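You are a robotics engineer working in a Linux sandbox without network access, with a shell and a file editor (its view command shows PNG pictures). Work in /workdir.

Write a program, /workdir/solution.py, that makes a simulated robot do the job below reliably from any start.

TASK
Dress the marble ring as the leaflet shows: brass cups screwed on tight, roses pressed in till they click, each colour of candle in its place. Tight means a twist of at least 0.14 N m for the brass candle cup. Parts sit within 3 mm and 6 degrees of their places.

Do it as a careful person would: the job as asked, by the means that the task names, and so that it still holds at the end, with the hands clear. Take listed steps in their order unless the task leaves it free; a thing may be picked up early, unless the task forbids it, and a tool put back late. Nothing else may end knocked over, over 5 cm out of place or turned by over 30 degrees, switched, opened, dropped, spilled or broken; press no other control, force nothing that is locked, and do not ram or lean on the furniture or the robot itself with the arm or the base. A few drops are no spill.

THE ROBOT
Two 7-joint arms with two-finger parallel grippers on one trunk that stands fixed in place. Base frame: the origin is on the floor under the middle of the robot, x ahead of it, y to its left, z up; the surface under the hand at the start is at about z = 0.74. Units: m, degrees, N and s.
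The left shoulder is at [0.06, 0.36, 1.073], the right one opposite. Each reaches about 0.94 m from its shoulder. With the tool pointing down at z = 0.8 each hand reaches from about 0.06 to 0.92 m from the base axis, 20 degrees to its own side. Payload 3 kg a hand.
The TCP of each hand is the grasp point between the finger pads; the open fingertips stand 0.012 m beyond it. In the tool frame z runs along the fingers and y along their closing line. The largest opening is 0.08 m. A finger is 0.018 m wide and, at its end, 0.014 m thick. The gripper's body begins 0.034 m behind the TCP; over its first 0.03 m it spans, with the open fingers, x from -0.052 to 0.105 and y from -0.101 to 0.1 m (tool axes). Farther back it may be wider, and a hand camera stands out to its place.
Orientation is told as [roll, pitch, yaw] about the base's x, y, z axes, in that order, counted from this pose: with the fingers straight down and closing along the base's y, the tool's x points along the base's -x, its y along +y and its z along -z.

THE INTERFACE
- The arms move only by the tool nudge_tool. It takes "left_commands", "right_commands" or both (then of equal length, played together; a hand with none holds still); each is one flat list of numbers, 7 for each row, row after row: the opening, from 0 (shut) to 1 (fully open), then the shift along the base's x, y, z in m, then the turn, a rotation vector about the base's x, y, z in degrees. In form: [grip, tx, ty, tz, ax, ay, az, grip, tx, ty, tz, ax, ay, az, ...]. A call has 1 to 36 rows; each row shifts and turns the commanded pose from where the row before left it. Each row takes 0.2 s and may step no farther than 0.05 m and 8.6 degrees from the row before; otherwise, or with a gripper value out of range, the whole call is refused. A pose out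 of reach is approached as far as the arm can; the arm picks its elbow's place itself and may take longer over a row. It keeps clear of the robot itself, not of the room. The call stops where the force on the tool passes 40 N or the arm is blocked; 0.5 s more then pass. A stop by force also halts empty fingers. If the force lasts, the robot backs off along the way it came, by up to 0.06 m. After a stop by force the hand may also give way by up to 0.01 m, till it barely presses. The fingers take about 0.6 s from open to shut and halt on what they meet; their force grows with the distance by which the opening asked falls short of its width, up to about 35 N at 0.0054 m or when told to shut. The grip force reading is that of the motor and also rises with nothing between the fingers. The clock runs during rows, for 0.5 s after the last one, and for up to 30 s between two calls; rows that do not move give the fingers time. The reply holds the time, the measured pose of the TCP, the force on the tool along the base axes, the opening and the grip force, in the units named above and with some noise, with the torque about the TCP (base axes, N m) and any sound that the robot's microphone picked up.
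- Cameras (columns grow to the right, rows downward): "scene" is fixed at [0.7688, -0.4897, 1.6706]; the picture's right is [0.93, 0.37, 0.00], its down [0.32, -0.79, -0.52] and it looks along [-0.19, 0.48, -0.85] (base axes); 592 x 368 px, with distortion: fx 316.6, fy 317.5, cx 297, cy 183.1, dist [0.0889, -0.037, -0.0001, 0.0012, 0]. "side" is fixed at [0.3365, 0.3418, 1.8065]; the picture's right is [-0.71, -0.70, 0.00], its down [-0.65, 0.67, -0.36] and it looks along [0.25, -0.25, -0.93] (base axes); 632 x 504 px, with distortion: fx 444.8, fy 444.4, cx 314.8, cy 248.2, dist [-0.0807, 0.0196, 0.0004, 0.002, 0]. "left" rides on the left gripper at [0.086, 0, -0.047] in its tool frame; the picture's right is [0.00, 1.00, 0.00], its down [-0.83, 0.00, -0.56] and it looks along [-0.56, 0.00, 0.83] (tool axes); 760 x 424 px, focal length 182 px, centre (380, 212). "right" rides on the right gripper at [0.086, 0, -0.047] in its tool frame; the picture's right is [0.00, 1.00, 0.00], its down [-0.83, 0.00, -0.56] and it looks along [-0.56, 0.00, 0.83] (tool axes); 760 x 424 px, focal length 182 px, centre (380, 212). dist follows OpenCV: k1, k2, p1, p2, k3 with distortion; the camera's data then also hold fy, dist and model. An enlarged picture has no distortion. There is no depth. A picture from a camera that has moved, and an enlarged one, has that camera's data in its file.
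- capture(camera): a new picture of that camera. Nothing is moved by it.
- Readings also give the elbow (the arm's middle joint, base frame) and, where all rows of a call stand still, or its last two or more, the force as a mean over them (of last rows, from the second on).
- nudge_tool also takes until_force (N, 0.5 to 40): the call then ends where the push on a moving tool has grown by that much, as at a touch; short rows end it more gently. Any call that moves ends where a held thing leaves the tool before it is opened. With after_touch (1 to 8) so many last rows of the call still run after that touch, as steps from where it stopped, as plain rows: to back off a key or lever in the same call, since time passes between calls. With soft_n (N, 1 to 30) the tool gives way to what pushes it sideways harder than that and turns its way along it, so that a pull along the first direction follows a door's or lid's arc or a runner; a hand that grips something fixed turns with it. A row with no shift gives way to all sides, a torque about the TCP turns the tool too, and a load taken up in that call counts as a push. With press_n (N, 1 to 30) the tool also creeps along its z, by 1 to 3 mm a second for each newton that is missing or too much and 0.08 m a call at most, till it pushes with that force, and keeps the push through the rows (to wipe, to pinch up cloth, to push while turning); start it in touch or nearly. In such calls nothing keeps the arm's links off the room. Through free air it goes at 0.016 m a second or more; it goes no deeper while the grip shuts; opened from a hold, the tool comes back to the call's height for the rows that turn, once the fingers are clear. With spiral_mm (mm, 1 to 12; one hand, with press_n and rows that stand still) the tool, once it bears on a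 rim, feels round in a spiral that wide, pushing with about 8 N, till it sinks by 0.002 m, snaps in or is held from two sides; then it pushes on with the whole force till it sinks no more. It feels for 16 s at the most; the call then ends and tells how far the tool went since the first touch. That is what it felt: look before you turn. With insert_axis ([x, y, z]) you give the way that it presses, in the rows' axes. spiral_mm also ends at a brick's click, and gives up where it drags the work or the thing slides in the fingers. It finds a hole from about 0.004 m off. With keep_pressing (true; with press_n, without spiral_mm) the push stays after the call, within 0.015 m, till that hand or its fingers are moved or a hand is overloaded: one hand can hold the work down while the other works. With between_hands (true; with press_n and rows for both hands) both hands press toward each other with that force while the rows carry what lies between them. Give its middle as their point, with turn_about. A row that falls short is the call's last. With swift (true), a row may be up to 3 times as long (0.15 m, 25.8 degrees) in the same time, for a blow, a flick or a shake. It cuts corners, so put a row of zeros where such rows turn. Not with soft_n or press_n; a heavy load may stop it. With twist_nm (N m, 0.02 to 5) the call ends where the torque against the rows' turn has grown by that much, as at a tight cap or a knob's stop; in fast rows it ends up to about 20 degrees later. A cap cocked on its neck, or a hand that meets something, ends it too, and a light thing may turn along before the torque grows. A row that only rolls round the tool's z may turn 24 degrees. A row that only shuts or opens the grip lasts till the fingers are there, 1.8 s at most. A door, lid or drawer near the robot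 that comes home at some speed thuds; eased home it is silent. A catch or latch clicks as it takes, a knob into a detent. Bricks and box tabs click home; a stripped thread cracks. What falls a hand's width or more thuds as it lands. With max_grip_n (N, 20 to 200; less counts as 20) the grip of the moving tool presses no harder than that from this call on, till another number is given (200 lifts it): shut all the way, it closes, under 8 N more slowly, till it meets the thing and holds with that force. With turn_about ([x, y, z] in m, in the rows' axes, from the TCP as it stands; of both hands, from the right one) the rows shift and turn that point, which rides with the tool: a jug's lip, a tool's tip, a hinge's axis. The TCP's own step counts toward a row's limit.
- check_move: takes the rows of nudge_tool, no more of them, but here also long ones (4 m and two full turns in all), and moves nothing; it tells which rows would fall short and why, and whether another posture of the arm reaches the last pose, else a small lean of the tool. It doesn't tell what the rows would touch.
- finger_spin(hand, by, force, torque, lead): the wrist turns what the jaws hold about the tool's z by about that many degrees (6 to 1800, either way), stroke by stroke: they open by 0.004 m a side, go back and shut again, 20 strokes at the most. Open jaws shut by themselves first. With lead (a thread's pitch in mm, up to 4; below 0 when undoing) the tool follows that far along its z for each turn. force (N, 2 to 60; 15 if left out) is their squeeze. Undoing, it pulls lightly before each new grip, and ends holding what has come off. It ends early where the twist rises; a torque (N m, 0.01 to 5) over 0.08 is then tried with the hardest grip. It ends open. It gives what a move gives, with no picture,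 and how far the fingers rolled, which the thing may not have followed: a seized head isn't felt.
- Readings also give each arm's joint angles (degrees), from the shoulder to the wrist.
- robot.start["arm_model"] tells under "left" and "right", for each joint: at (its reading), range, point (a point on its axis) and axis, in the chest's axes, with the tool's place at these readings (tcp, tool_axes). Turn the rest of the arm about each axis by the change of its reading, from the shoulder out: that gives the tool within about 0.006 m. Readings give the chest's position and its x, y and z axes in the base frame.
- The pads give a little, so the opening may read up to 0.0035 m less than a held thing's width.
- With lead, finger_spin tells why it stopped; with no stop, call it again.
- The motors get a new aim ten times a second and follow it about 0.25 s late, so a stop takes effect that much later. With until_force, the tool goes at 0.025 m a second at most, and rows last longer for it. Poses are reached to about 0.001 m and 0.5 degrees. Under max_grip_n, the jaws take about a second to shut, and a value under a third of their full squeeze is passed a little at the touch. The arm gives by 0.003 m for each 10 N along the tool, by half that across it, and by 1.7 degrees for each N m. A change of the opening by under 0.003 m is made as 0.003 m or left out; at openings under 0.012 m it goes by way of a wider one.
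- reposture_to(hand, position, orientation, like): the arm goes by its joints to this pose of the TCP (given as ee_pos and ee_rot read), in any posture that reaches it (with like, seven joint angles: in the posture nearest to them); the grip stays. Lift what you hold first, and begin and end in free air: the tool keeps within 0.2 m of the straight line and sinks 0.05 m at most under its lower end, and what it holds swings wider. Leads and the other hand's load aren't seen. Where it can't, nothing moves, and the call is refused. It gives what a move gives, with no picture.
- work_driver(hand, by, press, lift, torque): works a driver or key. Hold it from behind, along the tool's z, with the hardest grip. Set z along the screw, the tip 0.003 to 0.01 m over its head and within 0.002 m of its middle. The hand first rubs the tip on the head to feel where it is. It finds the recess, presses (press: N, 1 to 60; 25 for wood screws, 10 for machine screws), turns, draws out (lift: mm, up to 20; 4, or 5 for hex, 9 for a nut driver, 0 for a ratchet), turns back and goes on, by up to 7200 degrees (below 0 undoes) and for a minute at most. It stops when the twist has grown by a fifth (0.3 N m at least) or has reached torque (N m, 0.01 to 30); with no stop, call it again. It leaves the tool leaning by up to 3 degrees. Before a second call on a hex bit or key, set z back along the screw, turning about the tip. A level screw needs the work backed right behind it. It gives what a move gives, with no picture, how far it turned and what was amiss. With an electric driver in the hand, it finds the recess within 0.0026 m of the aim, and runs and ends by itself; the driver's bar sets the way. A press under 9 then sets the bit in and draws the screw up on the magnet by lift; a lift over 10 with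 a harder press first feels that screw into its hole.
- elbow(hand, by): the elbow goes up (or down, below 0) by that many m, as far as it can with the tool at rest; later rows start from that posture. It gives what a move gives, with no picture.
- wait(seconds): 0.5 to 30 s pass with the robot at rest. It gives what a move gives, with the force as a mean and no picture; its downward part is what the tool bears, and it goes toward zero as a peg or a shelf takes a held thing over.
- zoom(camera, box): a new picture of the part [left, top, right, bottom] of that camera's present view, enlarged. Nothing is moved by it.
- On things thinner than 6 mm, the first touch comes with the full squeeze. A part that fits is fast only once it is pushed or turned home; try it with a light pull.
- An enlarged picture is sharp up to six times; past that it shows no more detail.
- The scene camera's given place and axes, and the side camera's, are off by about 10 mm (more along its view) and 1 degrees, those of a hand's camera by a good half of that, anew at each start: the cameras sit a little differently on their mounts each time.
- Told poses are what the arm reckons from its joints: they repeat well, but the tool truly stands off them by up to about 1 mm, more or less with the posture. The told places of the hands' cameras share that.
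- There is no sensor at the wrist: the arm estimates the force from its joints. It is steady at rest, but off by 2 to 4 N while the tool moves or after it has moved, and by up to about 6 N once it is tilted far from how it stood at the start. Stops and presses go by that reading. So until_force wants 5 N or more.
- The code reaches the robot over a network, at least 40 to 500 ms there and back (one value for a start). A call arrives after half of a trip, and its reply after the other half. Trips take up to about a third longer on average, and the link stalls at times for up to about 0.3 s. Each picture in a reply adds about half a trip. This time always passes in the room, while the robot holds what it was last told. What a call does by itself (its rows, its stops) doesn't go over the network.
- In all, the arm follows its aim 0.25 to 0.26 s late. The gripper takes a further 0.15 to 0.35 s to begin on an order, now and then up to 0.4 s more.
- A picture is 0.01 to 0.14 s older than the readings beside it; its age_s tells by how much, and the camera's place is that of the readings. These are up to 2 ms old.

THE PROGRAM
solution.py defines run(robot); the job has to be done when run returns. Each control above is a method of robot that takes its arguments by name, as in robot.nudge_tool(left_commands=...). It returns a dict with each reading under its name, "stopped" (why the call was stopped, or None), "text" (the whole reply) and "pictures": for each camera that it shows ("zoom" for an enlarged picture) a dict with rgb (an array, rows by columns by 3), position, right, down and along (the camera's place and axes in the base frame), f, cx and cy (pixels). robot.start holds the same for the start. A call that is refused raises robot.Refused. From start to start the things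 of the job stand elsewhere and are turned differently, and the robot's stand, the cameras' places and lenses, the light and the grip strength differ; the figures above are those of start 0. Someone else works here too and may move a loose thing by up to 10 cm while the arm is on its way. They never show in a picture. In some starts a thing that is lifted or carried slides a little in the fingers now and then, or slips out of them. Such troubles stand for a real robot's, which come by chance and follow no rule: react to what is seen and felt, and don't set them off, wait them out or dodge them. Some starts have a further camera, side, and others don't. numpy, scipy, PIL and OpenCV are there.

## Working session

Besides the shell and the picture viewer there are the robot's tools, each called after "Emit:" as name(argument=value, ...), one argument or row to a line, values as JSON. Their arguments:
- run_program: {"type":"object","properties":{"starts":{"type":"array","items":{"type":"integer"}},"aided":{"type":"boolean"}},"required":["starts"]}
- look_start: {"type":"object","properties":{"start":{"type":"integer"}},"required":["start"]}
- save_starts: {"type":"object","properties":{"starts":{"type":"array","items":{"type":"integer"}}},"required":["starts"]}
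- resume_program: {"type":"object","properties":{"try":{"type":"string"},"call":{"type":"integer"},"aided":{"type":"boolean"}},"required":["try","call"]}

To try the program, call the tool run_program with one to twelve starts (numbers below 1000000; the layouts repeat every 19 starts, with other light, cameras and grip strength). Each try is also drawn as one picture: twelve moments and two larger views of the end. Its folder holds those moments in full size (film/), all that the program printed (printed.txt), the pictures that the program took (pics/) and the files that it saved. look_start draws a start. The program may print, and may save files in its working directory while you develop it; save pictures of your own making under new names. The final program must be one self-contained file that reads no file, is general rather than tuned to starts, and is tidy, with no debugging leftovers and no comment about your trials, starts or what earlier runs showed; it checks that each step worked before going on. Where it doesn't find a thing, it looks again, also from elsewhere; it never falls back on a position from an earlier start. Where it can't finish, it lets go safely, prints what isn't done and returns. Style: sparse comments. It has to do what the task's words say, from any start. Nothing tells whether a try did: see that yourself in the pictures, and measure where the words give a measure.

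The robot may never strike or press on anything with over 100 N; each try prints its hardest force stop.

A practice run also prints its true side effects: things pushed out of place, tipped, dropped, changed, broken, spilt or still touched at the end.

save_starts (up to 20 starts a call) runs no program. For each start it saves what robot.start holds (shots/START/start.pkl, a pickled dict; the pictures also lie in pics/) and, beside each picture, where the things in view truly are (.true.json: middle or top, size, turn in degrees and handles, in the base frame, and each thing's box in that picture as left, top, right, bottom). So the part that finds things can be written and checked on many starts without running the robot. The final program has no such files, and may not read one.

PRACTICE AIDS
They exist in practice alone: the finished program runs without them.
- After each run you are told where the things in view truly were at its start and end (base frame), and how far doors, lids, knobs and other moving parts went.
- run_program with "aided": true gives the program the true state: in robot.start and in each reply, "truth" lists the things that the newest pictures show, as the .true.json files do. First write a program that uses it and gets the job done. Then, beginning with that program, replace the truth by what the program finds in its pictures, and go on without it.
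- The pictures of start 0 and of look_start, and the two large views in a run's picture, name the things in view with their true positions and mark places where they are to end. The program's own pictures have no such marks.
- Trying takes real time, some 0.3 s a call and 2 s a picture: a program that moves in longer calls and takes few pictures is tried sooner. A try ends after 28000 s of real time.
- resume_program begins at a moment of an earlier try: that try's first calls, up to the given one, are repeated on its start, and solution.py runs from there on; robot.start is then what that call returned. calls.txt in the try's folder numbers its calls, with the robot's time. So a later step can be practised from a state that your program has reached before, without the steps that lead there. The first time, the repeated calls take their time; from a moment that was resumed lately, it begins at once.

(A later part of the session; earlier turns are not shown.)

```bash
cd /workdir && ls && cat mk.sh && wc -l src/*.py && cat src/a_core.py
```

```text
__pycache__
cal.pkl
cal1.py
ed.py
mk.sh
mont.py
mounts.py
off.py
pics
runs
sheet.py
shots
sm.py
solution.py
src
src_v1
start0
t_a.py
t_b.py
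t_cal.py
t_cal2.py
t_col.py
t_err.py
t_held.py
t_leaf.py
t_prof.py
t_reach.py
t_ring0.py
t_ring1.py
t_st.py
t_sur.py
tab.py
tab.txt
v
cd /workdir/src; cat a_core.py b_ring.py c_survey.py d_shapes.py e_job.py $1 > ../solution.py; cd ..; python -m py_compile solution.py && wc -l solution.py
  308 src/a_core.py
  156 src/b_ring.py
   46 src/base0.py
   85 src/c_survey.py
  196 src/d_shapes.py
  405 src/e_job.py
   20 src/exp1.py
   22 src/exp2.py
   24 src/exp3.py
   36 src/exp4.py
   32 src/exp5.py
   38 src/exp6.py
   64 src/z_debug.py
 1432 total
"""Dress the marble ring as its leaflet shows: screw on the cups, press in the roses, set the candles."""
import itertools
from functools import cached_property
from typing import NamedTuple

import cv2
import numpy as np
from scipy import ndimage
from scipy.optimize import least_squares, linear_sum_assignment
from scipy.spatial.transform import Rotation

UP = np.array([0.0, 0.0, 1.0])
TOOL_DOWN = np.diag([-1.0, 1.0, -1.0])
TABLE_GUESS = 0.74
MAX_OPENING = 0.08
TIP = 0.012
REACH = 0.712                       # shoulder to wrist, with the elbow still bent
CAMERA_AT = np.array([0.086, 0.0, -0.047])

RING_HEIGHT = 0.024
RING_INNER, RING_OUTER = 0.052, 0.104
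SEAT_RADIUS = 0.078
HOLE_RADIUS, HOLE_CHAMFER = 0.0033, 0.002
TINTS = ("gold", "pink", "red", "green", "purple")
HOLES, STUDS = (0, 2, 4, 6), (1, 3, 5, 7)
BLOCK_HEIGHT, BLOCK_FLOOR = 0.034, 0.010
LEAFLET_LEAN = np.radians(27.0)


class Kind(NamedTuple):
    """A round part. Heights count from its foot; entry and rest are the foot's heights over the ring's top."""
    name: str
    tint: str
    profile: tuple                  # (height, radius) of its coloured body
    height: float
    grip: float
    entry: float = 0.0
    rest: float = 0.0

    @property
    def width(self):
        return 2 * max(radius for _, radius in self.profile)

    @property
    def gape(self):
        """How wide the fingers open for it."""
        return self.width + 0.017

    @property
    def middle(self):
        return (self.profile[0][0] + self.profile[-1][0]) / 2


def candle(name, tint, height):
    profile = ((0.0008, 0.0103), (height - 0.019, 0.0104), (height - 0.013, 0.0077), (height - 0.008, 0.0028))
    return Kind(name + " candle", tint, profile, height, height - 0.026, 0.030, 0.012)


STUD = Kind("stud", "warm", ((0.0, 0.003), (0.008, 0.003)), 0.008, 0.004)
CUP = Kind("cup", "gold", ((0.0005, 0.0148), (0.0297, 0.0148)), 0.030, 0.020, 0.008, 0.003)
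ROSE = Kind("rose", "pink", ((0.0157, 0.015), (0.026, 0.015), (0.0318, 0.008), (0.034, 0.004)), 0.034, 0.027,
            0.0, -0.011)
CANDLES = (candle("purple", "purple", 0.133), candle("green", "green", 0.113), candle("yellow", "gold", 0.093),
           candle("red", "red", 0.073))


class Trouble(Exception):
    """A step did not work; the caller looks again and retries."""


def heading(degrees):
    a = np.radians(degrees)
    return np.stack([np.cos(a), np.sin(a), np.zeros_like(a)], -1)


def attitude(yaw, lean=0.0):
    """Tool axes for a yaw and a lean about the closing line (above 0 lifts the camera)."""
    yaw, lean = np.broadcast_arrays(yaw, np.radians(lean))
    ahead, sin, cos = heading(yaw), np.sin(lean)[..., None], np.cos(lean)[..., None]
    return np.stack([sin * UP - cos * ahead, heading(yaw + 90.0), -sin * ahead - cos * UP], -1)


def bearing(vector):
    return float(np.degrees(np.arctan2(vector[1], vector[0])))


def wrap(degrees):
    return (degrees + 180.0) % 360.0 - 180.0


def gap(a, b):
    return float(np.hypot(a[0] - b[0], a[1] - b[1]))


def level(point, z):
    return np.array([point[0], point[1], z])


def ramp(x, zero, one):
    return np.clip((x - zero) / (one - zero), 0.0, 1.0)


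def sample(image, uv, outside=np.nan):
    uv = np.asarray(uv, np.float32)
    flat = uv.reshape(-1, uv.shape[-2], 2)
    out = cv2.remap(image, flat, None, cv2.INTER_LINEAR, borderMode=cv2.BORDER_CONSTANT,
                    borderValue=(outside,) * 4)
    return out.reshape(uv.shape[:-1] + image.shape[2:])


def chroma_of(rgb):
    """log(red / green) and log(blue / green)."""
    return np.log((rgb[..., ::2] + 6.0) / (rgb[..., 1:2] + 6.0))


def tint(chroma, name):
    """How surely each pixel has a colour, from 0 to 1."""
    red, blue = chroma[..., 0], chroma[..., 1]
    if name == "gold":
        return ramp(blue, -0.42, -0.66) * ramp(red + 0.12 * blue, 0.04, 0.09) * ramp(red + 0.3 * blue, 0.5, 0.35)
    if name == "warm":
        return ramp(blue, -0.18, -0.42)
    if name == "pink":
        return ramp(red, 0.2, 0.45) * ramp(blue - 0.15 * red, -0.08, 0.06) * ramp(red - blue, 0.0, 0.15) \
            * ramp(red - 2.0 * blue, 0.62, 0.45)
    if name == "red":
        return ramp(red, 0.4, 0.8) * ramp(red - 2.0 * blue, 0.45, 0.62) * ramp(blue, -0.5, -0.35)
    if name == "green":
        return ramp(red, -0.03, -0.3) * ramp(blue, -0.08, -0.2)
    return ramp(blue, 0.08, 0.35) * ramp(blue - red, -0.12, 0.03) * ramp(red, 0.08, 0.18)


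class View:
    """A picture of a hand camera, with the camera's place corrected by the hand's calibration."""

    def __init__(self, picture, mount, white):
        self.picture = picture
        self.white = white
        self.masks = {}
        self.rgb = picture["rgb"]
        self.f = picture["f"]
        self.centre = np.array([picture["cx"], picture["cy"]]) - 0.5
        told = np.array([picture["right"], picture["down"], picture["along"]]).T
        self.eye = picture["position"] + told @ mount[:3]
        self.axes = told @ Rotation.from_rotvec(mount[3:]).as_matrix()

    def project(self, points):
        q = (points - self.eye) @ self.axes
        return self.centre + self.f * q[..., :2] / np.maximum(q[..., 2:], 1e-3)

    def scale(self, point):
        """Pixels per metre at a point."""
        return self.f / max((point - self.eye) @ self.axes[:, 2], 1e-3)

    def plan(self, image, centre, half, cell, outside=np.nan):
        """The image as seen from straight above on the level of centre, and the points of its cells."""
        steps = np.arange(-half, half + cell / 2, cell)
        x, y = np.meshgrid(steps, steps, indexing="ij")
        points = centre + np.stack([x, y, np.zeros_like(x)], -1)
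        return sample(image, self.project(points), outside), points

    @cached_property
    def linear(self):
        return cv2.GaussianBlur(self.rgb.astype(np.float32), (0, 0), 0.7) / np.float32(self.white)

    @cached_property
    def chroma(self):
        """Each pixel's chroma and brightness."""
        return np.dstack([chroma_of(self.linear), self.linear.max(-1)])

    def mask(self, name, blur):
        """Where the picture has a colour, blurred by so many pixels."""
        key = name, max(round(blur), 1)
        if key not in self.masks:
            self.masks[key] = cv2.GaussianBlur(tint(self.chroma, name).astype(np.float32), (0, 0), key[1])
        return self.masks[key]


class Hand:
    def __init__(self, robot, side):
        self.robot, self.side = robot, side
        self.sign = 1.0 if side == "left" else -1.0
        chest = np.array(robot.start["chest position"])
        self.shoulder = chest + np.array(robot.start["arm_model"][side]["point"][0])
        self.mount = np.zeros(6)
        self.white = np.ones(3)
        self.load = None                # the held part's pose in the tool frame
        self.snaps = 0
        self.take(robot.start)
        self.start_axes = self.axes
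        self.width = min(self.opening, MAX_OPENING)

    def take(self, reply):
        self.reply = reply
        self.snaps += any(sound in reply["text"].partition("heard")[2] for sound in ("snap", "click"))
        self.tcp = np.array(reply[self.side + "_ee_pos"])
        self.axes = Rotation.from_euler("xyz", reply[self.side + "_ee_rot"], degrees=True).as_matrix() @ TOOL_DOWN
        closing = self.axes[:, 1]
        turn = self.sign * reply[self.side + "_joint angles"][6] + bearing(self.tcp - self.shoulder)
        self.yaw = turn + wrap(bearing(closing) - 90.0 - turn)
        self.lean = float(np.degrees(np.arctan2(-self.axes[:, 2] @ heading(self.yaw), -self.axes[2, 2])))
        return reply

    @property
    def opening(self):
        return self.reply[self.side + "_opening"]

    @property
    def force(self):
        return np.array(self.reply[self.side + "_ft_force"])

    def stretch(self, tcp, yaw=0.0, lean=0.0):
        """The distance from the shoulder to the wrist."""
        along = attitude(yaw, lean)[..., 2]
        to_flange = tcp - 0.207 * along - self.shoulder
        axial = np.sum(to_flange * along, -1)
        return np.hypot(axial, np.linalg.norm(to_flange - axial[..., None] * along, axis=-1) - 0.088)

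    def within_reach(self, tcp, yaw=0.0, lean=0.0):
        """The point itself, or the nearest one towards the shoulder that the hand reaches."""
        tcp = np.array(tcp, float)
        inward = -heading(bearing(tcp - self.shoulder))
        while self.stretch(tcp, yaw, lean) > REACH - 0.017 and gap(tcp, self.shoulder) > 0.3:
            tcp += 0.005 * inward
        return tcp

    def yaws(self, tcp):
        """The yaws that the wrist allows at a place."""
        return np.sort(bearing(tcp - self.shoulder) + self.sign * np.arange(-190.0, 95.1, 5.0))

    def rows(self, stops, step=0.04):
        """Rows that lead from the present pose through stops, each a (tcp, yaw, lean)."""
        rows = []
        tcp, yaw, lean, axes = self.tcp, self.yaw, self.lean, self.axes
        for goal, goal_yaw, goal_lean in stops:
            turn = np.hypot(goal_yaw - yaw, goal_lean - lean)
            count = int(max(np.ceil(np.linalg.norm(goal - tcp) / step), np.ceil(turn / 7.0), 1))
            for share in np.arange(1, count + 1) / count:
                ahead = attitude(yaw + share * (goal_yaw - yaw), lean + share * (goal_lean - lean))
                spin = Rotation.from_matrix(ahead @ axes.T).as_rotvec(degrees=True)
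                spin *= min(1.0, 8.5 / max(np.linalg.norm(spin), 1e-9))
                rows.append([*((goal - tcp) / count), *spin])
                axes = Rotation.from_rotvec(spin, degrees=True).as_matrix() @ axes
            tcp, yaw, lean = goal, goal_yaw, goal_lean
        return rows

    def rolls(self, yaw):
        count = int(abs(yaw - self.yaw) // 22.0) + 1
        return [[0.0, 0.0, 0.0, 0.0, 0.0, (yaw - self.yaw) / count]] * count

    def play(self, rows, **options):
        """Runs rows; returns why they were stopped, or None."""
        for first in range(0, len(rows), 36):
            numbers = [float(x) for row in rows[first:first + 36] for x in (self.width / MAX_OPENING, *row)]
            self.take(self.robot.nudge_tool(**{self.side + "_commands": numbers}, **options))
            if self.reply["stopped"]:
                return self.reply["stopped"]
        return None

    def go(self, tcp, yaw=None, lean=None, step=0.04, **options):
        stop = (np.array(tcp, float), self.yaw if yaw is None else yaw, self.lean if lean is None else lean)
        return self.play(self.rows([stop], step), **options)

    def is_at(self, tcp, yaw, lean, distance, angle):
        turn = Rotation.from_matrix(attitude(yaw, lean) @ self.axes.T).magnitude()
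        return np.linalg.norm(self.tcp - tcp) < distance and np.degrees(turn) < angle

    def settle(self, tcp, yaw, lean):
        for _ in range(2):
            if not self.is_at(tcp, yaw, lean, 0.0006, 1.0):
                self.go(tcp, yaw, lean)
        if not self.is_at(tcp, yaw, lean, 0.002, 2.5):
            raise Trouble(f"the {self.side} hand does not reach its pose")

    def holds(self):
        return self.load is not None and self.width == 0.0 and abs(self.opening - self.load.kind.width) < 0.004

    def grip(self, width):
        self.width = width
        self.play([[0.0] * 6])

    def view(self, picture):
        return View(picture, self.mount, self.white)

    def raise_camera(self, rise):
        """Corrects the camera's place along the fingers."""
        told = self.robot.start["pictures"][self.side]
        self.mount[:3] -= rise * np.array([told[name] @ self.start_axes[:, 2] for name in ("right", "down", "along")])

    def capture(self):
        return self.view(self.robot.capture(camera=self.side)["pictures"][self.side])

    def zoom(self, points, margin):
        """An enlarged picture that holds the points, with a margin (m) round them."""
        told = dict(self.robot.start["pictures"][self.side])
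        turn = self.axes @ self.start_axes.T
        told.update({name: turn @ told[name] for name in ("right", "down", "along")})
        told["position"] = self.tcp + self.axes @ CAMERA_AT
        wide = self.view(told)
        points = np.atleast_2d(points)
        uv = wide.project(points)
        pad = np.array([[margin * wide.scale(p)] for p in points])
        size = np.array(wide.rgb.shape[1::-1])
        low = np.clip((uv - pad).min(0), 0, size - 40)
        high = np.clip((uv + pad).max(0), low + 40, size)
        box = [int(round(x)) for x in (*low, *high)]
        return self.view(self.robot.zoom(camera=self.side, box=box)["pictures"]["zoom"])
```

```bash
cd /workdir && cat src/b_ring.py src/c_survey.py
```

```text
class Ring:
    """The ring's pose: the middle of its top and the bearing of its bow. Seats count anticlockwise from the bow."""

    def __init__(self, centre, bow):
        self.centre, self.bow = np.array(centre, float), bow

    def seat(self, index):
        """Even seats are holes, odd seats are studs."""
        return self.centre + SEAT_RADIUS * heading(self.bow + 45.0 * np.asarray(index))

    def part(self, kind, seat):
        """A part as it sits in its seat."""
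        foot = self.seat(seat) + {CUP: 0.0, ROSE: -0.012}.get(kind, kind.rest) * UP
        return Pose(kind, foot, UP, kind.entry - kind.rest if kind in CANDLES else 0.0)

    @property
    def table(self):
        return self.centre[2] - RING_HEIGHT

    @property
    def rim(self):
        return self.centre + RING_OUTER * heading(np.arange(0.0, 360.0, 30.0))


def annulus(cell, inner, outer, half):
    steps = np.arange(-round(half / cell), round(half / cell) + 1) * cell
    radius = np.hypot(*np.meshgrid(steps, steps))
    mask = ((radius >= inner) & (radius <= outer)).astype(np.float32)
    return mask / mask.sum()


def find_ring(view, near, search):
    """The ring within search of near: grey all round, with wood inside and outside, and a red bow."""
    cell = 0.002 if search < 0.05 else 0.004
    plan, points = view.plan(view.chroma, near, search + 0.14, cell)
    seen = np.isfinite(plan[..., 0])
    red, blue = np.nan_to_num(plan[..., 0]), np.nan_to_num(plan[..., 1])
    warmth = red - blue
    wood = np.median(warmth[seen & (warmth > 0.3)]) if (seen & (warmth > 0.3)).any() else 0.6
    grey = (seen * ramp(warmth, wood - 0.2, wood - 0.35) * ramp(np.abs(red), 0.25, 0.15)).astype(np.float32)
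    warm = (seen * ramp(warmth, wood - 0.35, wood - 0.2)).astype(np.float32)

    def share(image, inner, outer):
        return cv2.filter2D(image, -1, annulus(cell, inner, outer, 0.125), borderType=cv2.BORDER_CONSTANT)

    score = (share(grey, RING_INNER, RING_OUTER) * share(warm, 0.0, RING_INNER - 0.012)
             * (1.0 + share(grey, RING_OUTER - 0.008, RING_OUTER) - share(grey, RING_OUTER, RING_OUTER + 0.012)) / 2)
    score[np.abs(points - near).max(-1) > search] = 0.0
    best = np.unravel_index(score.argmax(), score.shape)
    if score[best] < 0.25:
        return None
    centre = points[best]
    angles = np.arange(0.0, 360.0, 1.0)
    band = centre - 0.01 * UP + np.arange(0.098, 0.128, 0.002)[:, None, None] * heading(angles)
    colours = np.nan_to_num(sample(view.chroma, view.project(band)))
    redness = ramp(colours[..., 0], 0.5, 0.8) * (colours[..., 1] > -0.3)
    redness = ndimage.uniform_filter1d(redness, 3, axis=0).max(0)
    spread = ndimage.uniform_filter1d(redness, 35, mode="wrap")
    if spread.max() < 0.45:
        return None
    close = np.abs(wrap(angles - angles[spread.argmax()])) < 28
    return Ring(centre, bearing((redness * close) @ heading(angles)))


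def find_hole(view, near, search):
    """The middle of a hole within search of near, or None."""
    cell = 0.0002
    plan, points = view.plan(view.linear, near - HOLE_CHAMFER * UP, search + 0.006, cell)
    seen = np.isfinite(plan[..., 0])
    if seen.mean() < 0.3:
        return None
    plan = np.where(seen[..., None], plan, np.median(plan[seen], axis=0))
    shade = cv2.GaussianBlur(plan[..., 2], (0, 0), 1.5)
    shade /= np.median(shade) + 1.0
    slopes = np.array(np.gradient(shade))
    slopes /= np.hypot(*slopes) + 0.02
    offsets = np.array(np.meshgrid(np.arange(-24, 25), np.arange(-24, 25), indexing="ij")) * cell
    radius = np.hypot(*offsets) + 1e-9
    rim = np.exp(-((radius - HOLE_RADIUS) / 0.0003) ** 2)
    score = sum(cv2.filter2D(s, -1, rim / rim.sum() * o / radius) for s, o in zip(slopes, offsets))
    brass = cv2.GaussianBlur((plan[..., 0] - plan[..., 2]) / (plan.sum(-1) + 1.0), (0, 0), 8) > 0.2
    score[brass | ~ndimage.binary_erosion(seen, iterations=26)] = 0.0
    if score.max() < 0.3:
        return None
    middle = np.array(np.unravel_index(score.argmax(), score.shape), float)
    spokes = heading(np.arange(0.0, 360.0, 10.0))[:, :2]
    radii = np.arange(11.0, 22.0, 0.25)
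    for _ in range(2):
        profile = ndimage.map_coordinates(shade, np.moveaxis(middle + spokes[:, None] * radii[:, None], -1, 0))
        edge = radii[np.gradient(profile, axis=1).argmax(1)]
        fit = least_squares(lambda x: spokes @ x[:2] + x[2] - edge, [0.0, 0.0, HOLE_RADIUS / cell],
                            loss="cauchy", f_scale=0.5)
        middle += fit.x[:2]
    shadow_shift = 0.0005 * heading(bearing(near - view.eye))
    return level(points[0, 0, :2] + cell * middle, near[2]) + shadow_shift


def hole_sightings(views, ring, search):
    for (k, view), seat in itertools.product(enumerate(views), HOLES):
        hole = find_hole(view, ring.seat(seat), search)
        if hole is not None:
            yield k, seat, view.project(hole - HOLE_CHAMFER * UP)


def fit_mount(pictures, white, ring):
    """The camera's true place on the hand, and the ring, from the holes as seen from several sides."""
    state = np.array([0, 0, 0, 0, 0, 0, *ring.centre, np.radians(ring.bow)])
    spread = np.array([0.005, 0.005, 0.012, 0.02, 0.02, 0.02])

    def unpack(x):
        return [View(picture, x[:6], white) for picture in pictures], Ring(x[6:9], np.degrees(x[9]))

    def residuals(x):
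        views, ring = unpack(x)
        errors = [(views[k].project(ring.seat(seat) - HOLE_CHAMFER * UP) - pixel) / views[k].scale(ring.centre) / 0.0003
                  for k, seat, pixel in sightings]
        return np.concatenate([*errors, x[:6] / spread])

    for search in (0.022, 0.005):
        sightings = list(hole_sightings(*unpack(state), search))
        if len(sightings) < 3 * len(pictures):
            raise Trouble("the ring's holes are not seen")
        fit = least_squares(residuals, state, loss="soft_l1", x_scale=0.001)
        state = fit.x
    if np.percentile(np.abs(fit.fun), 85) > 2.5:
        raise Trouble("the views of the ring disagree")
    return state[:6], unpack(state)[1]


def marble_white(view, ring):
    points = ring.centre + np.linspace(0.06, 0.095, 8)[:, None, None] * heading(np.arange(0.0, 360.0, 5.0))
    white = np.nanmedian(sample(view.rgb.astype(np.float32), view.project(points)).reshape(-1, 3), axis=0)
    return white / white[1]


def fit_ring(view, ring, placed):
    """The ring's pose from its open holes and its cups; the rough pose where too few of them show."""
    seen = {}
    for seat in range(8):
        if (CUP, seat) in placed:
            pose, share = fit_outline(view, Pose(CUP, ring.seat(seat)), ON_THE_LEVEL, 0.015)
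            if share > 0.4:
                seen[seat] = pose.foot
        elif seat in HOLES and (ROSE, seat) not in placed:
            hole = find_hole(view, ring.seat(seat), 0.015)
            if hole is not None:
                seen[seat] = hole
    if len(seen) < 2:
        return ring

    def unpack(x):
        return Ring(ring.centre + [x[0], x[1], 0.0], ring.bow + np.degrees(x[2]))

    return unpack(least_squares(lambda x: (unpack(x).seat(list(seen)) - list(seen.values())).ravel(), np.zeros(3),
                                loss="cauchy", f_scale=0.001).x)


def bare_table(view):
    """The pixels that show nothing but the table's wood."""
    red, blue, bright = np.moveaxis(view.chroma, -1, 0)
    hue = cv2.GaussianBlur(red + 0.33 * blue, (0, 0), 1.0)
    likely = (np.abs(blue + 0.27) < 0.12) & (np.abs(hue - 0.025) < 0.06)
    if likely.mean() < 0.02:
        return np.zeros_like(red)
    wood = ((np.abs(hue - np.median(hue[likely])) < 0.04) & (np.abs(blue - np.median(blue[likely]) + 0.04) < 0.12)
            & (bright > 0.3 * np.median(bright[likely])))
    return cv2.erode(wood.astype(np.float32), np.ones((3, 3)))


class Survey:
    """What stands on the table: the space that no picture shows to be empty, and its colours."""
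    CELL = 0.004
    LEVELS = np.array([0.008, 0.015, 0.022, 0.03, 0.04, 0.05, 0.062, 0.075, 0.09, 0.105, 0.12, 0.14, 0.17, 0.2, 0.24])

    def __init__(self, views, ring, placed):
        x, y = np.meshgrid(np.arange(0.16, 1.04, self.CELL), np.arange(-0.8, 0.8, self.CELL), indexing="ij")
        self.cells = np.stack([x, y, np.full_like(x, ring.table)], -1).astype(np.float32)
        votes = np.zeros((len(self.LEVELS), *x.shape, 2 + len(TINTS)), np.float32)
        for view in views:
            wood = bare_table(view)
            layers = np.dstack([wood, np.ones_like(wood)] + [tint(view.chroma, name) for name in TINTS])
            halves = [np.ascontiguousarray(half, np.float32) for half in (layers[..., :4], layers[..., 4:])]
            weight = ramp(np.linalg.norm(self.cells - view.eye, axis=-1), 0.8, 0.55)
            for k, height in enumerate(self.LEVELS):
                uv = view.project(self.cells + height * UP)
                votes[k] += weight[..., None] * np.dstack([sample(half, uv, 0.0) for half in halves])
        empty, looks, *colours = np.moveaxis(votes, -1, 0)
        self.height, wide = self.heights(empty < 1.2)
        known = wide | self.near(ring.centre + RING_OUTER * heading(ring.bow), 0.022)
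        for part in placed:
            known |= self.near(part.foot, part.kind.width / 2 + 0.005)
        self.parts = [part for name, count in zip(TINTS, colours)
                      for part in self.find_parts(name, (count > 0.5 * looks) & (count > 2.0) & (empty < 2.3) & ~known)]
        self.height[self.near(ring.centre, RING_OUTER + 0.016) & ~wide] = 0.0
        for part in self.parts:
            if part.buried:
                close = self.near(part.foot, 0.075) & ~wide
                self.height[close] = np.minimum(self.height[close], BLOCK_HEIGHT + 0.004)
                continue
            for height in np.linspace(0.0, part.kind.height, 6):
                self.height[self.near(part.at(height), part.kind.width / 2 + 0.012) & ~wide] = 0.0

    def near(self, point, radius):
        return np.hypot(self.cells[..., 0] - point[0], self.cells[..., 1] - point[1]) < radius

    def heights(self, solid):
        """Heights of what rests on the table, less the peaks that no view cuts off. A leaflet leans back."""
        wide = ndimage.binary_dilation(ndimage.binary_opening(solid[0], np.ones((20, 20))), iterations=2) & solid[0]
        height = np.zeros(solid.shape[1:])
        resting = solid[0] & ~wide
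        for top, layer in zip(self.LEVELS, solid):
            resting = layer & (ndimage.binary_dilation(resting, iterations=2) if top < 0.1 else resting)
            height[resting] = top + 0.005
        height = np.maximum(ndimage.grey_opening(height, 5), height - 0.02 * ramp(height, 0.02, 0.07))
        rows = np.arange(len(wide))[:, None]
        depth = self.CELL * (rows - np.maximum.accumulate(np.where(wide, 0, rows)))
        return np.where(wide, np.minimum(depth / np.tan(0.85 * LEAFLET_LEAN), 0.27), height), wide

    def find_parts(self, name, coloured):
        labels, _ = ndimage.label(coloured)
        for label, box in enumerate(ndimage.find_objects(labels), 1):
            k, i, j = np.nonzero(labels[box] == label)
            if len(k) < 40:
                continue
            heights = self.LEVELS[k + box[0].start]
            points = self.cells[i + box[1].start, j + box[2].start] + heights[:, None] * UP
            middle, floor = points.mean(0), level(points.mean(0), self.cells[0, 0, 2])
            spreads, axes = np.linalg.eigh(np.cov(points.T))
            _, width, length = np.sqrt(12 * np.abs(spreads))
            for kind in (CUP, ROSE, *CANDLES):
                if kind.tint != name or width > kind.width + 0.012 or (length > 0.05) != (kind in CANDLES):
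                    continue
                if kind not in CANDLES:
                    yield Pose(kind, floor) if heights.min() < 0.018 else Pose.around(kind, middle, UP)
                elif abs(axes[2, 2]) < 0.9:
                    yield Pose.around(kind, middle, axes[:, 2])
                elif heights.min() > 0.018:
                    yield Pose(kind, floor + BLOCK_FLOOR * UP, UP, BLOCK_HEIGHT - BLOCK_FLOOR - 0.002)
                else:
                    yield Pose(kind, floor)
```

```bash
cd /workdir && cat src/d_shapes.py
```

```text
class Pose:
    """A part's foot and axis. The lowest buried metres of it are out of sight."""

    def __init__(self, kind, foot, axis=UP, buried=0.0):
        self.kind, self.foot, self.axis, self.buried = kind, np.array(foot, float), np.array(axis, float), buried

    @classmethod
    def around(cls, kind, middle, axis):
        return cls(kind, middle - kind.middle * axis, axis)

    def at(self, height):
        return self.foot + height * self.axis

    @property
    def middle(self):
        return self.at(self.kind.middle)

    @property
    def tilt(self):
        return float(np.degrees(np.arccos(np.clip(self.axis[2], -1.0, 1.0))))

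    @property
    def upright_lean(self):
        """For a pose in the tool frame: the tool's lean at which the part stands upright."""
        return float(np.degrees(np.arctan2(self.axis[0], -self.axis[2])))

    def moved(self, shift, turn=(0.0, 0.0, 0.0)):
        """Shifted, and turned about the place where it is gripped."""
        axis = Rotation.from_rotvec(turn).apply(self.axis)
        return Pose(self.kind, self.at(self.kind.grip) + shift - self.kind.grip * axis, axis, self.buried)

    def into_frame(self, origin, axes):
        return Pose(self.kind, (self.foot - origin) @ axes, self.axis @ axes)

    def out_of_frame(self, origin, axes):
        return Pose(self.kind, origin + axes @ self.foot, axes @ self.axis)

    def circles(self, profile):
        side = np.cross(self.axis, UP if abs(self.axis[2]) < 0.5 else heading(0.0))
        side /= np.linalg.norm(side)
        circle = heading(np.arange(0.0, 360.0, 10.0))[:, :2] @ np.array([side, np.cross(self.axis, side)])
        return np.concatenate([self.at(max(height, self.buried)) + radius * circle for height, radius in profile])

    def surface(self):
        """Points all over the part, with its stem or wick."""
        heights, radii = np.array(self.kind.profile).T
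        steps = np.linspace(0.0, self.kind.height, int(self.kind.height / 0.004))
        return self.circles(zip(steps, np.interp(steps + 0.001, heights, radii, left=0.003)))

    def outline(self, view, count=90):
        """Points of the part that lie on its outline in a view, and the outline's normals in the picture."""
        points = self.circles(self.kind.profile)
        uv = view.project(points)
        corners = cv2.convexHull(uv.astype(np.float32), returnPoints=False)[:, 0]
        loop = np.append(corners, corners[0])
        edges = np.diff(uv[loop], axis=0)
        lengths = np.hypot(*edges.T)
        reached = np.append(0.0, np.cumsum(lengths))
        stations = np.linspace(0.0, reached[-1], count, endpoint=False)
        rim = np.stack([np.interp(stations, reached, coordinate) for coordinate in points[loop].T], -1)
        edge = np.searchsorted(reached, stations, "right") - 1
        normals = edges[edge, ::-1] * [1.0, -1.0] / lengths[edge, None]
        return rim, normals * np.sign(np.sum(normals * (view.project(rim) - uv.mean(0))))


# A freedom is a likely shift and turn of a part, in six numbers.
ON_THE_LEVEL = 0.005 * np.eye(6)[:2]
ANY_WAY = np.diag([0.005, 0.005, 0.005, 0.2, 0.2, 0.2])


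def in_the_grip(pose, closing):
    """The ways that a part can slide and swivel between the pads."""
    across, none = np.cross(closing, pose.axis), np.zeros(3)
    return np.array([[*0.0015 * across, *none], [*0.004 * pose.axis, *none], [*0.0003 * closing, *none],
                     [*none, *0.03 * closing], [*none, *0.01 * across]])


def slide_outline(views, pose, freedoms, search, step):
    """The shift of a part that best lays its outline round its colour, and the contrast across the outline there."""
    sizes = np.linalg.norm(freedoms[:, :3], axis=1)
    steps = np.arange(-search, search + 1e-6, step)
    grid = np.stack(np.meshgrid(*[steps] * len(freedoms)), -1).reshape(-1, len(freedoms)) / sizes
    shifts = grid @ freedoms[:, :3]
    contrast = 0.0
    for view in views:
        rim, normals = pose.outline(view, 48)
        scale = view.scale(pose.middle)
        mask = view.mask(pose.kind.tint, 0.7 * step * scale)
        uv = view.project(rim) + (view.project(pose.middle + shifts) - view.project(pose.middle))[:, None]
        band = 1.2 * step * scale * normals
        contrast += (sample(mask, uv - band, 0.0) - sample(mask, uv + band, 0.0)).mean(1) / len(views)
    best = (contrast - 0.003 * np.sum(grid ** 2, 1)).argmax()
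    return pose.moved(shifts[best]), contrast[best]


def find_edges(view, pose, reach):
    """Outline points near a clear edge of the part's colour, their normals, and that edge's pixels."""
    rim, normals = pose.outline(view)
    uv, scale = view.project(rim), view.scale(pose.middle)
    inside = uv - 0.002 * scale * normals
    tinted = sample(view.mask(pose.kind.tint, 1), inside, 0.0) > 0.5
    if not tinted.any():
        return rim[:0], normals[:0], uv[:0]
    colour = np.median(sample(view.chroma, inside, 0.0)[tinted, :2], axis=0)
    offsets = np.linspace(-reach, reach, 41) * scale
    profile = sample(view.linear, uv[:, None] + offsets[:, None] * normals[:, None], 0.0)
    inner, outer = profile[:, :10].mean(1), profile[:, -10:].mean(1)
    step = (inner - outer)[:, None]
    share = np.sum((profile - outer[:, None]) * step, -1) / (np.sum(step ** 2, -1) + 1.0)
    edge = offsets[np.cumsum(share - 0.5, axis=1).argmax(1)] + reach * scale / 40
    towards = colour - chroma_of(outer)
    clear = np.sum((chroma_of(inner) - chroma_of(outer)) * towards, -1) > 0.2 * (np.sum(towards ** 2, -1) + 0.03)
    return rim[clear], normals[clear], (uv + edge[:, None] * normals)[clear]


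def refine_outline(views, pose, freedoms, reaches=(0.003, 0.002, 0.0012, 0.001)):
    """The pose that puts a part's outline on its colour's edges, and the share of the outline that fits."""
    state = np.zeros(len(freedoms))
    for reach in reaches:
        now = pose.moved(*np.split(state @ freedoms, 2))
        edges = [(view, *find_edges(view, now, reach)) for view in views]
        pivot = now.at(pose.kind.grip)

        def residuals(x):
            shift, turn = np.split(x @ freedoms, 2)
            misses = [np.sum((view.project(rim + shift + np.cross(turn, rim - pivot)) - pixels) * normals, axis=1)
                      / (0.0004 * view.scale(pivot)) for view, rim, normals, pixels in edges]
            return np.concatenate([state + x, *misses])

        fit = least_squares(residuals, np.zeros_like(state), loss="soft_l1", max_nfev=20)
        state = state + fit.x
    fitting = np.sum(np.abs(fit.fun[len(state):]) < 1.5)
    return pose.moved(*np.split(state @ freedoms, 2)), fitting / (90 * len(views))


def fit_outline(view, pose, freedoms, search):
    """A part near a pose, searched for along the first two freedoms, and the share of its outline that fits."""
    pose, contrast = slide_outline([view], pose, freedoms[:2], search, 0.001)
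    return refine_outline([view], pose, freedoms) if contrast > 0.15 else (pose, 0.0)


def mouth_up(views, cup):
    """The cup's pose or its reverse: the end with the bore is patchy, the closed end is plain."""
    ends = [cup, Pose.around(CUP, cup.middle, -cup.axis)]
    view, end = max(itertools.product(views, (0, 1)),
                    key=lambda pair: ends[pair[1]].axis @ (pair[0].eye - cup.middle))
    face = ends[end].circles([(CUP.height, radius) for radius in np.arange(0.0075, 0.0125, 0.001)])
    shade = np.log(sample(view.chroma, view.project(face), 0.0)[:, 2] + 6.0)
    return ends[end if shade.std() > 0.15 else 1 - end]


def fit_any_way(views, guess):
    """The pose of a part that may stand, lie or lean, and the share of its outline that fits."""
    kind = guess.kind
    count = int(100 * (kind.height / 0.03) ** 2)
    rise = np.linspace(-1.0, 1.0, count)[:, None]
    axes = rise * UP + np.sqrt(1.0 - rise ** 2) * heading(137.508 * np.arange(count))
    poses = [Pose.around(kind, guess.middle, axis) for axis in axes
             if kind not in CANDLES or abs(axis @ guess.axis) > 0.96]
    tries = sorted((slide_outline(views, pose, ANY_WAY[:3], 0.015, 0.003) for pose in [guess] + poses),
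                   key=lambda entry: -entry[1])
    pose, share = max((refine_outline(views, pose, ANY_WAY, (0.005, 0.003, 0.002, 0.0012, 0.001))
                       for pose, _ in tries[:10]), key=lambda entry: entry[1])
    if kind is CUP:
        pose = mouth_up(views, pose)
    if pose.tilt < 12.0:
        pose = Pose(kind, pose.at(kind.grip) - kind.grip * UP, UP, pose.buried)
    return pose, share


def read_leaflet(view, foot):
    """Each candle colour's seat, from the leaflet's plan: four dots in a square, and the bow beside them."""
    cell = 0.0006
    across, up = np.meshgrid(np.arange(-0.4, 0.3, cell), np.arange(-0.08, 0.28, cell))
    slope = np.cos(LEAFLET_LEAN) * UP + np.sin(LEAFLET_LEAN) * heading(0.0)
    sheet = sample(view.chroma, view.project(foot + across[..., None] * heading(-90.0) + up[..., None] * slope), 0.0)

    def spots(name):
        contours, _ = cv2.findContours(np.uint8(tint(sheet, name) > 0.5), cv2.RETR_EXTERNAL, cv2.CHAIN_APPROX_NONE)
        boxes = [cv2.minAreaRect(contour) for contour in contours if 40 < cv2.contourArea(contour) < 900]
        return [(complex(*middle), max(size) / min(size)) for middle, size, _ in boxes]

    dots = [[at for at, aspect in spots(candle.tint) if aspect < 1.7] for candle in CANDLES]
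    bows = [at for at, aspect in spots("red") if aspect > 2.0]
    for *square, bow in itertools.product(*dots, bows):
        middle = sum(square) / 4
        if abs(bow - middle) * cell < 0.02:
            continue
        spokes = (np.array(square) - middle) / (bow - middle)
        seats = np.round(np.angle(spokes) / (np.pi / 4)).astype(int) % 8
        drawn = SEAT_RADIUS / (RING_OUTER + 0.007) * np.exp(1j * np.pi / 4 * seats)
        if sorted(seats) == list(STUDS) and np.abs(spokes - drawn).max() < 0.14:
            return dict(zip(CANDLES, seats.tolist()))
    return None
```

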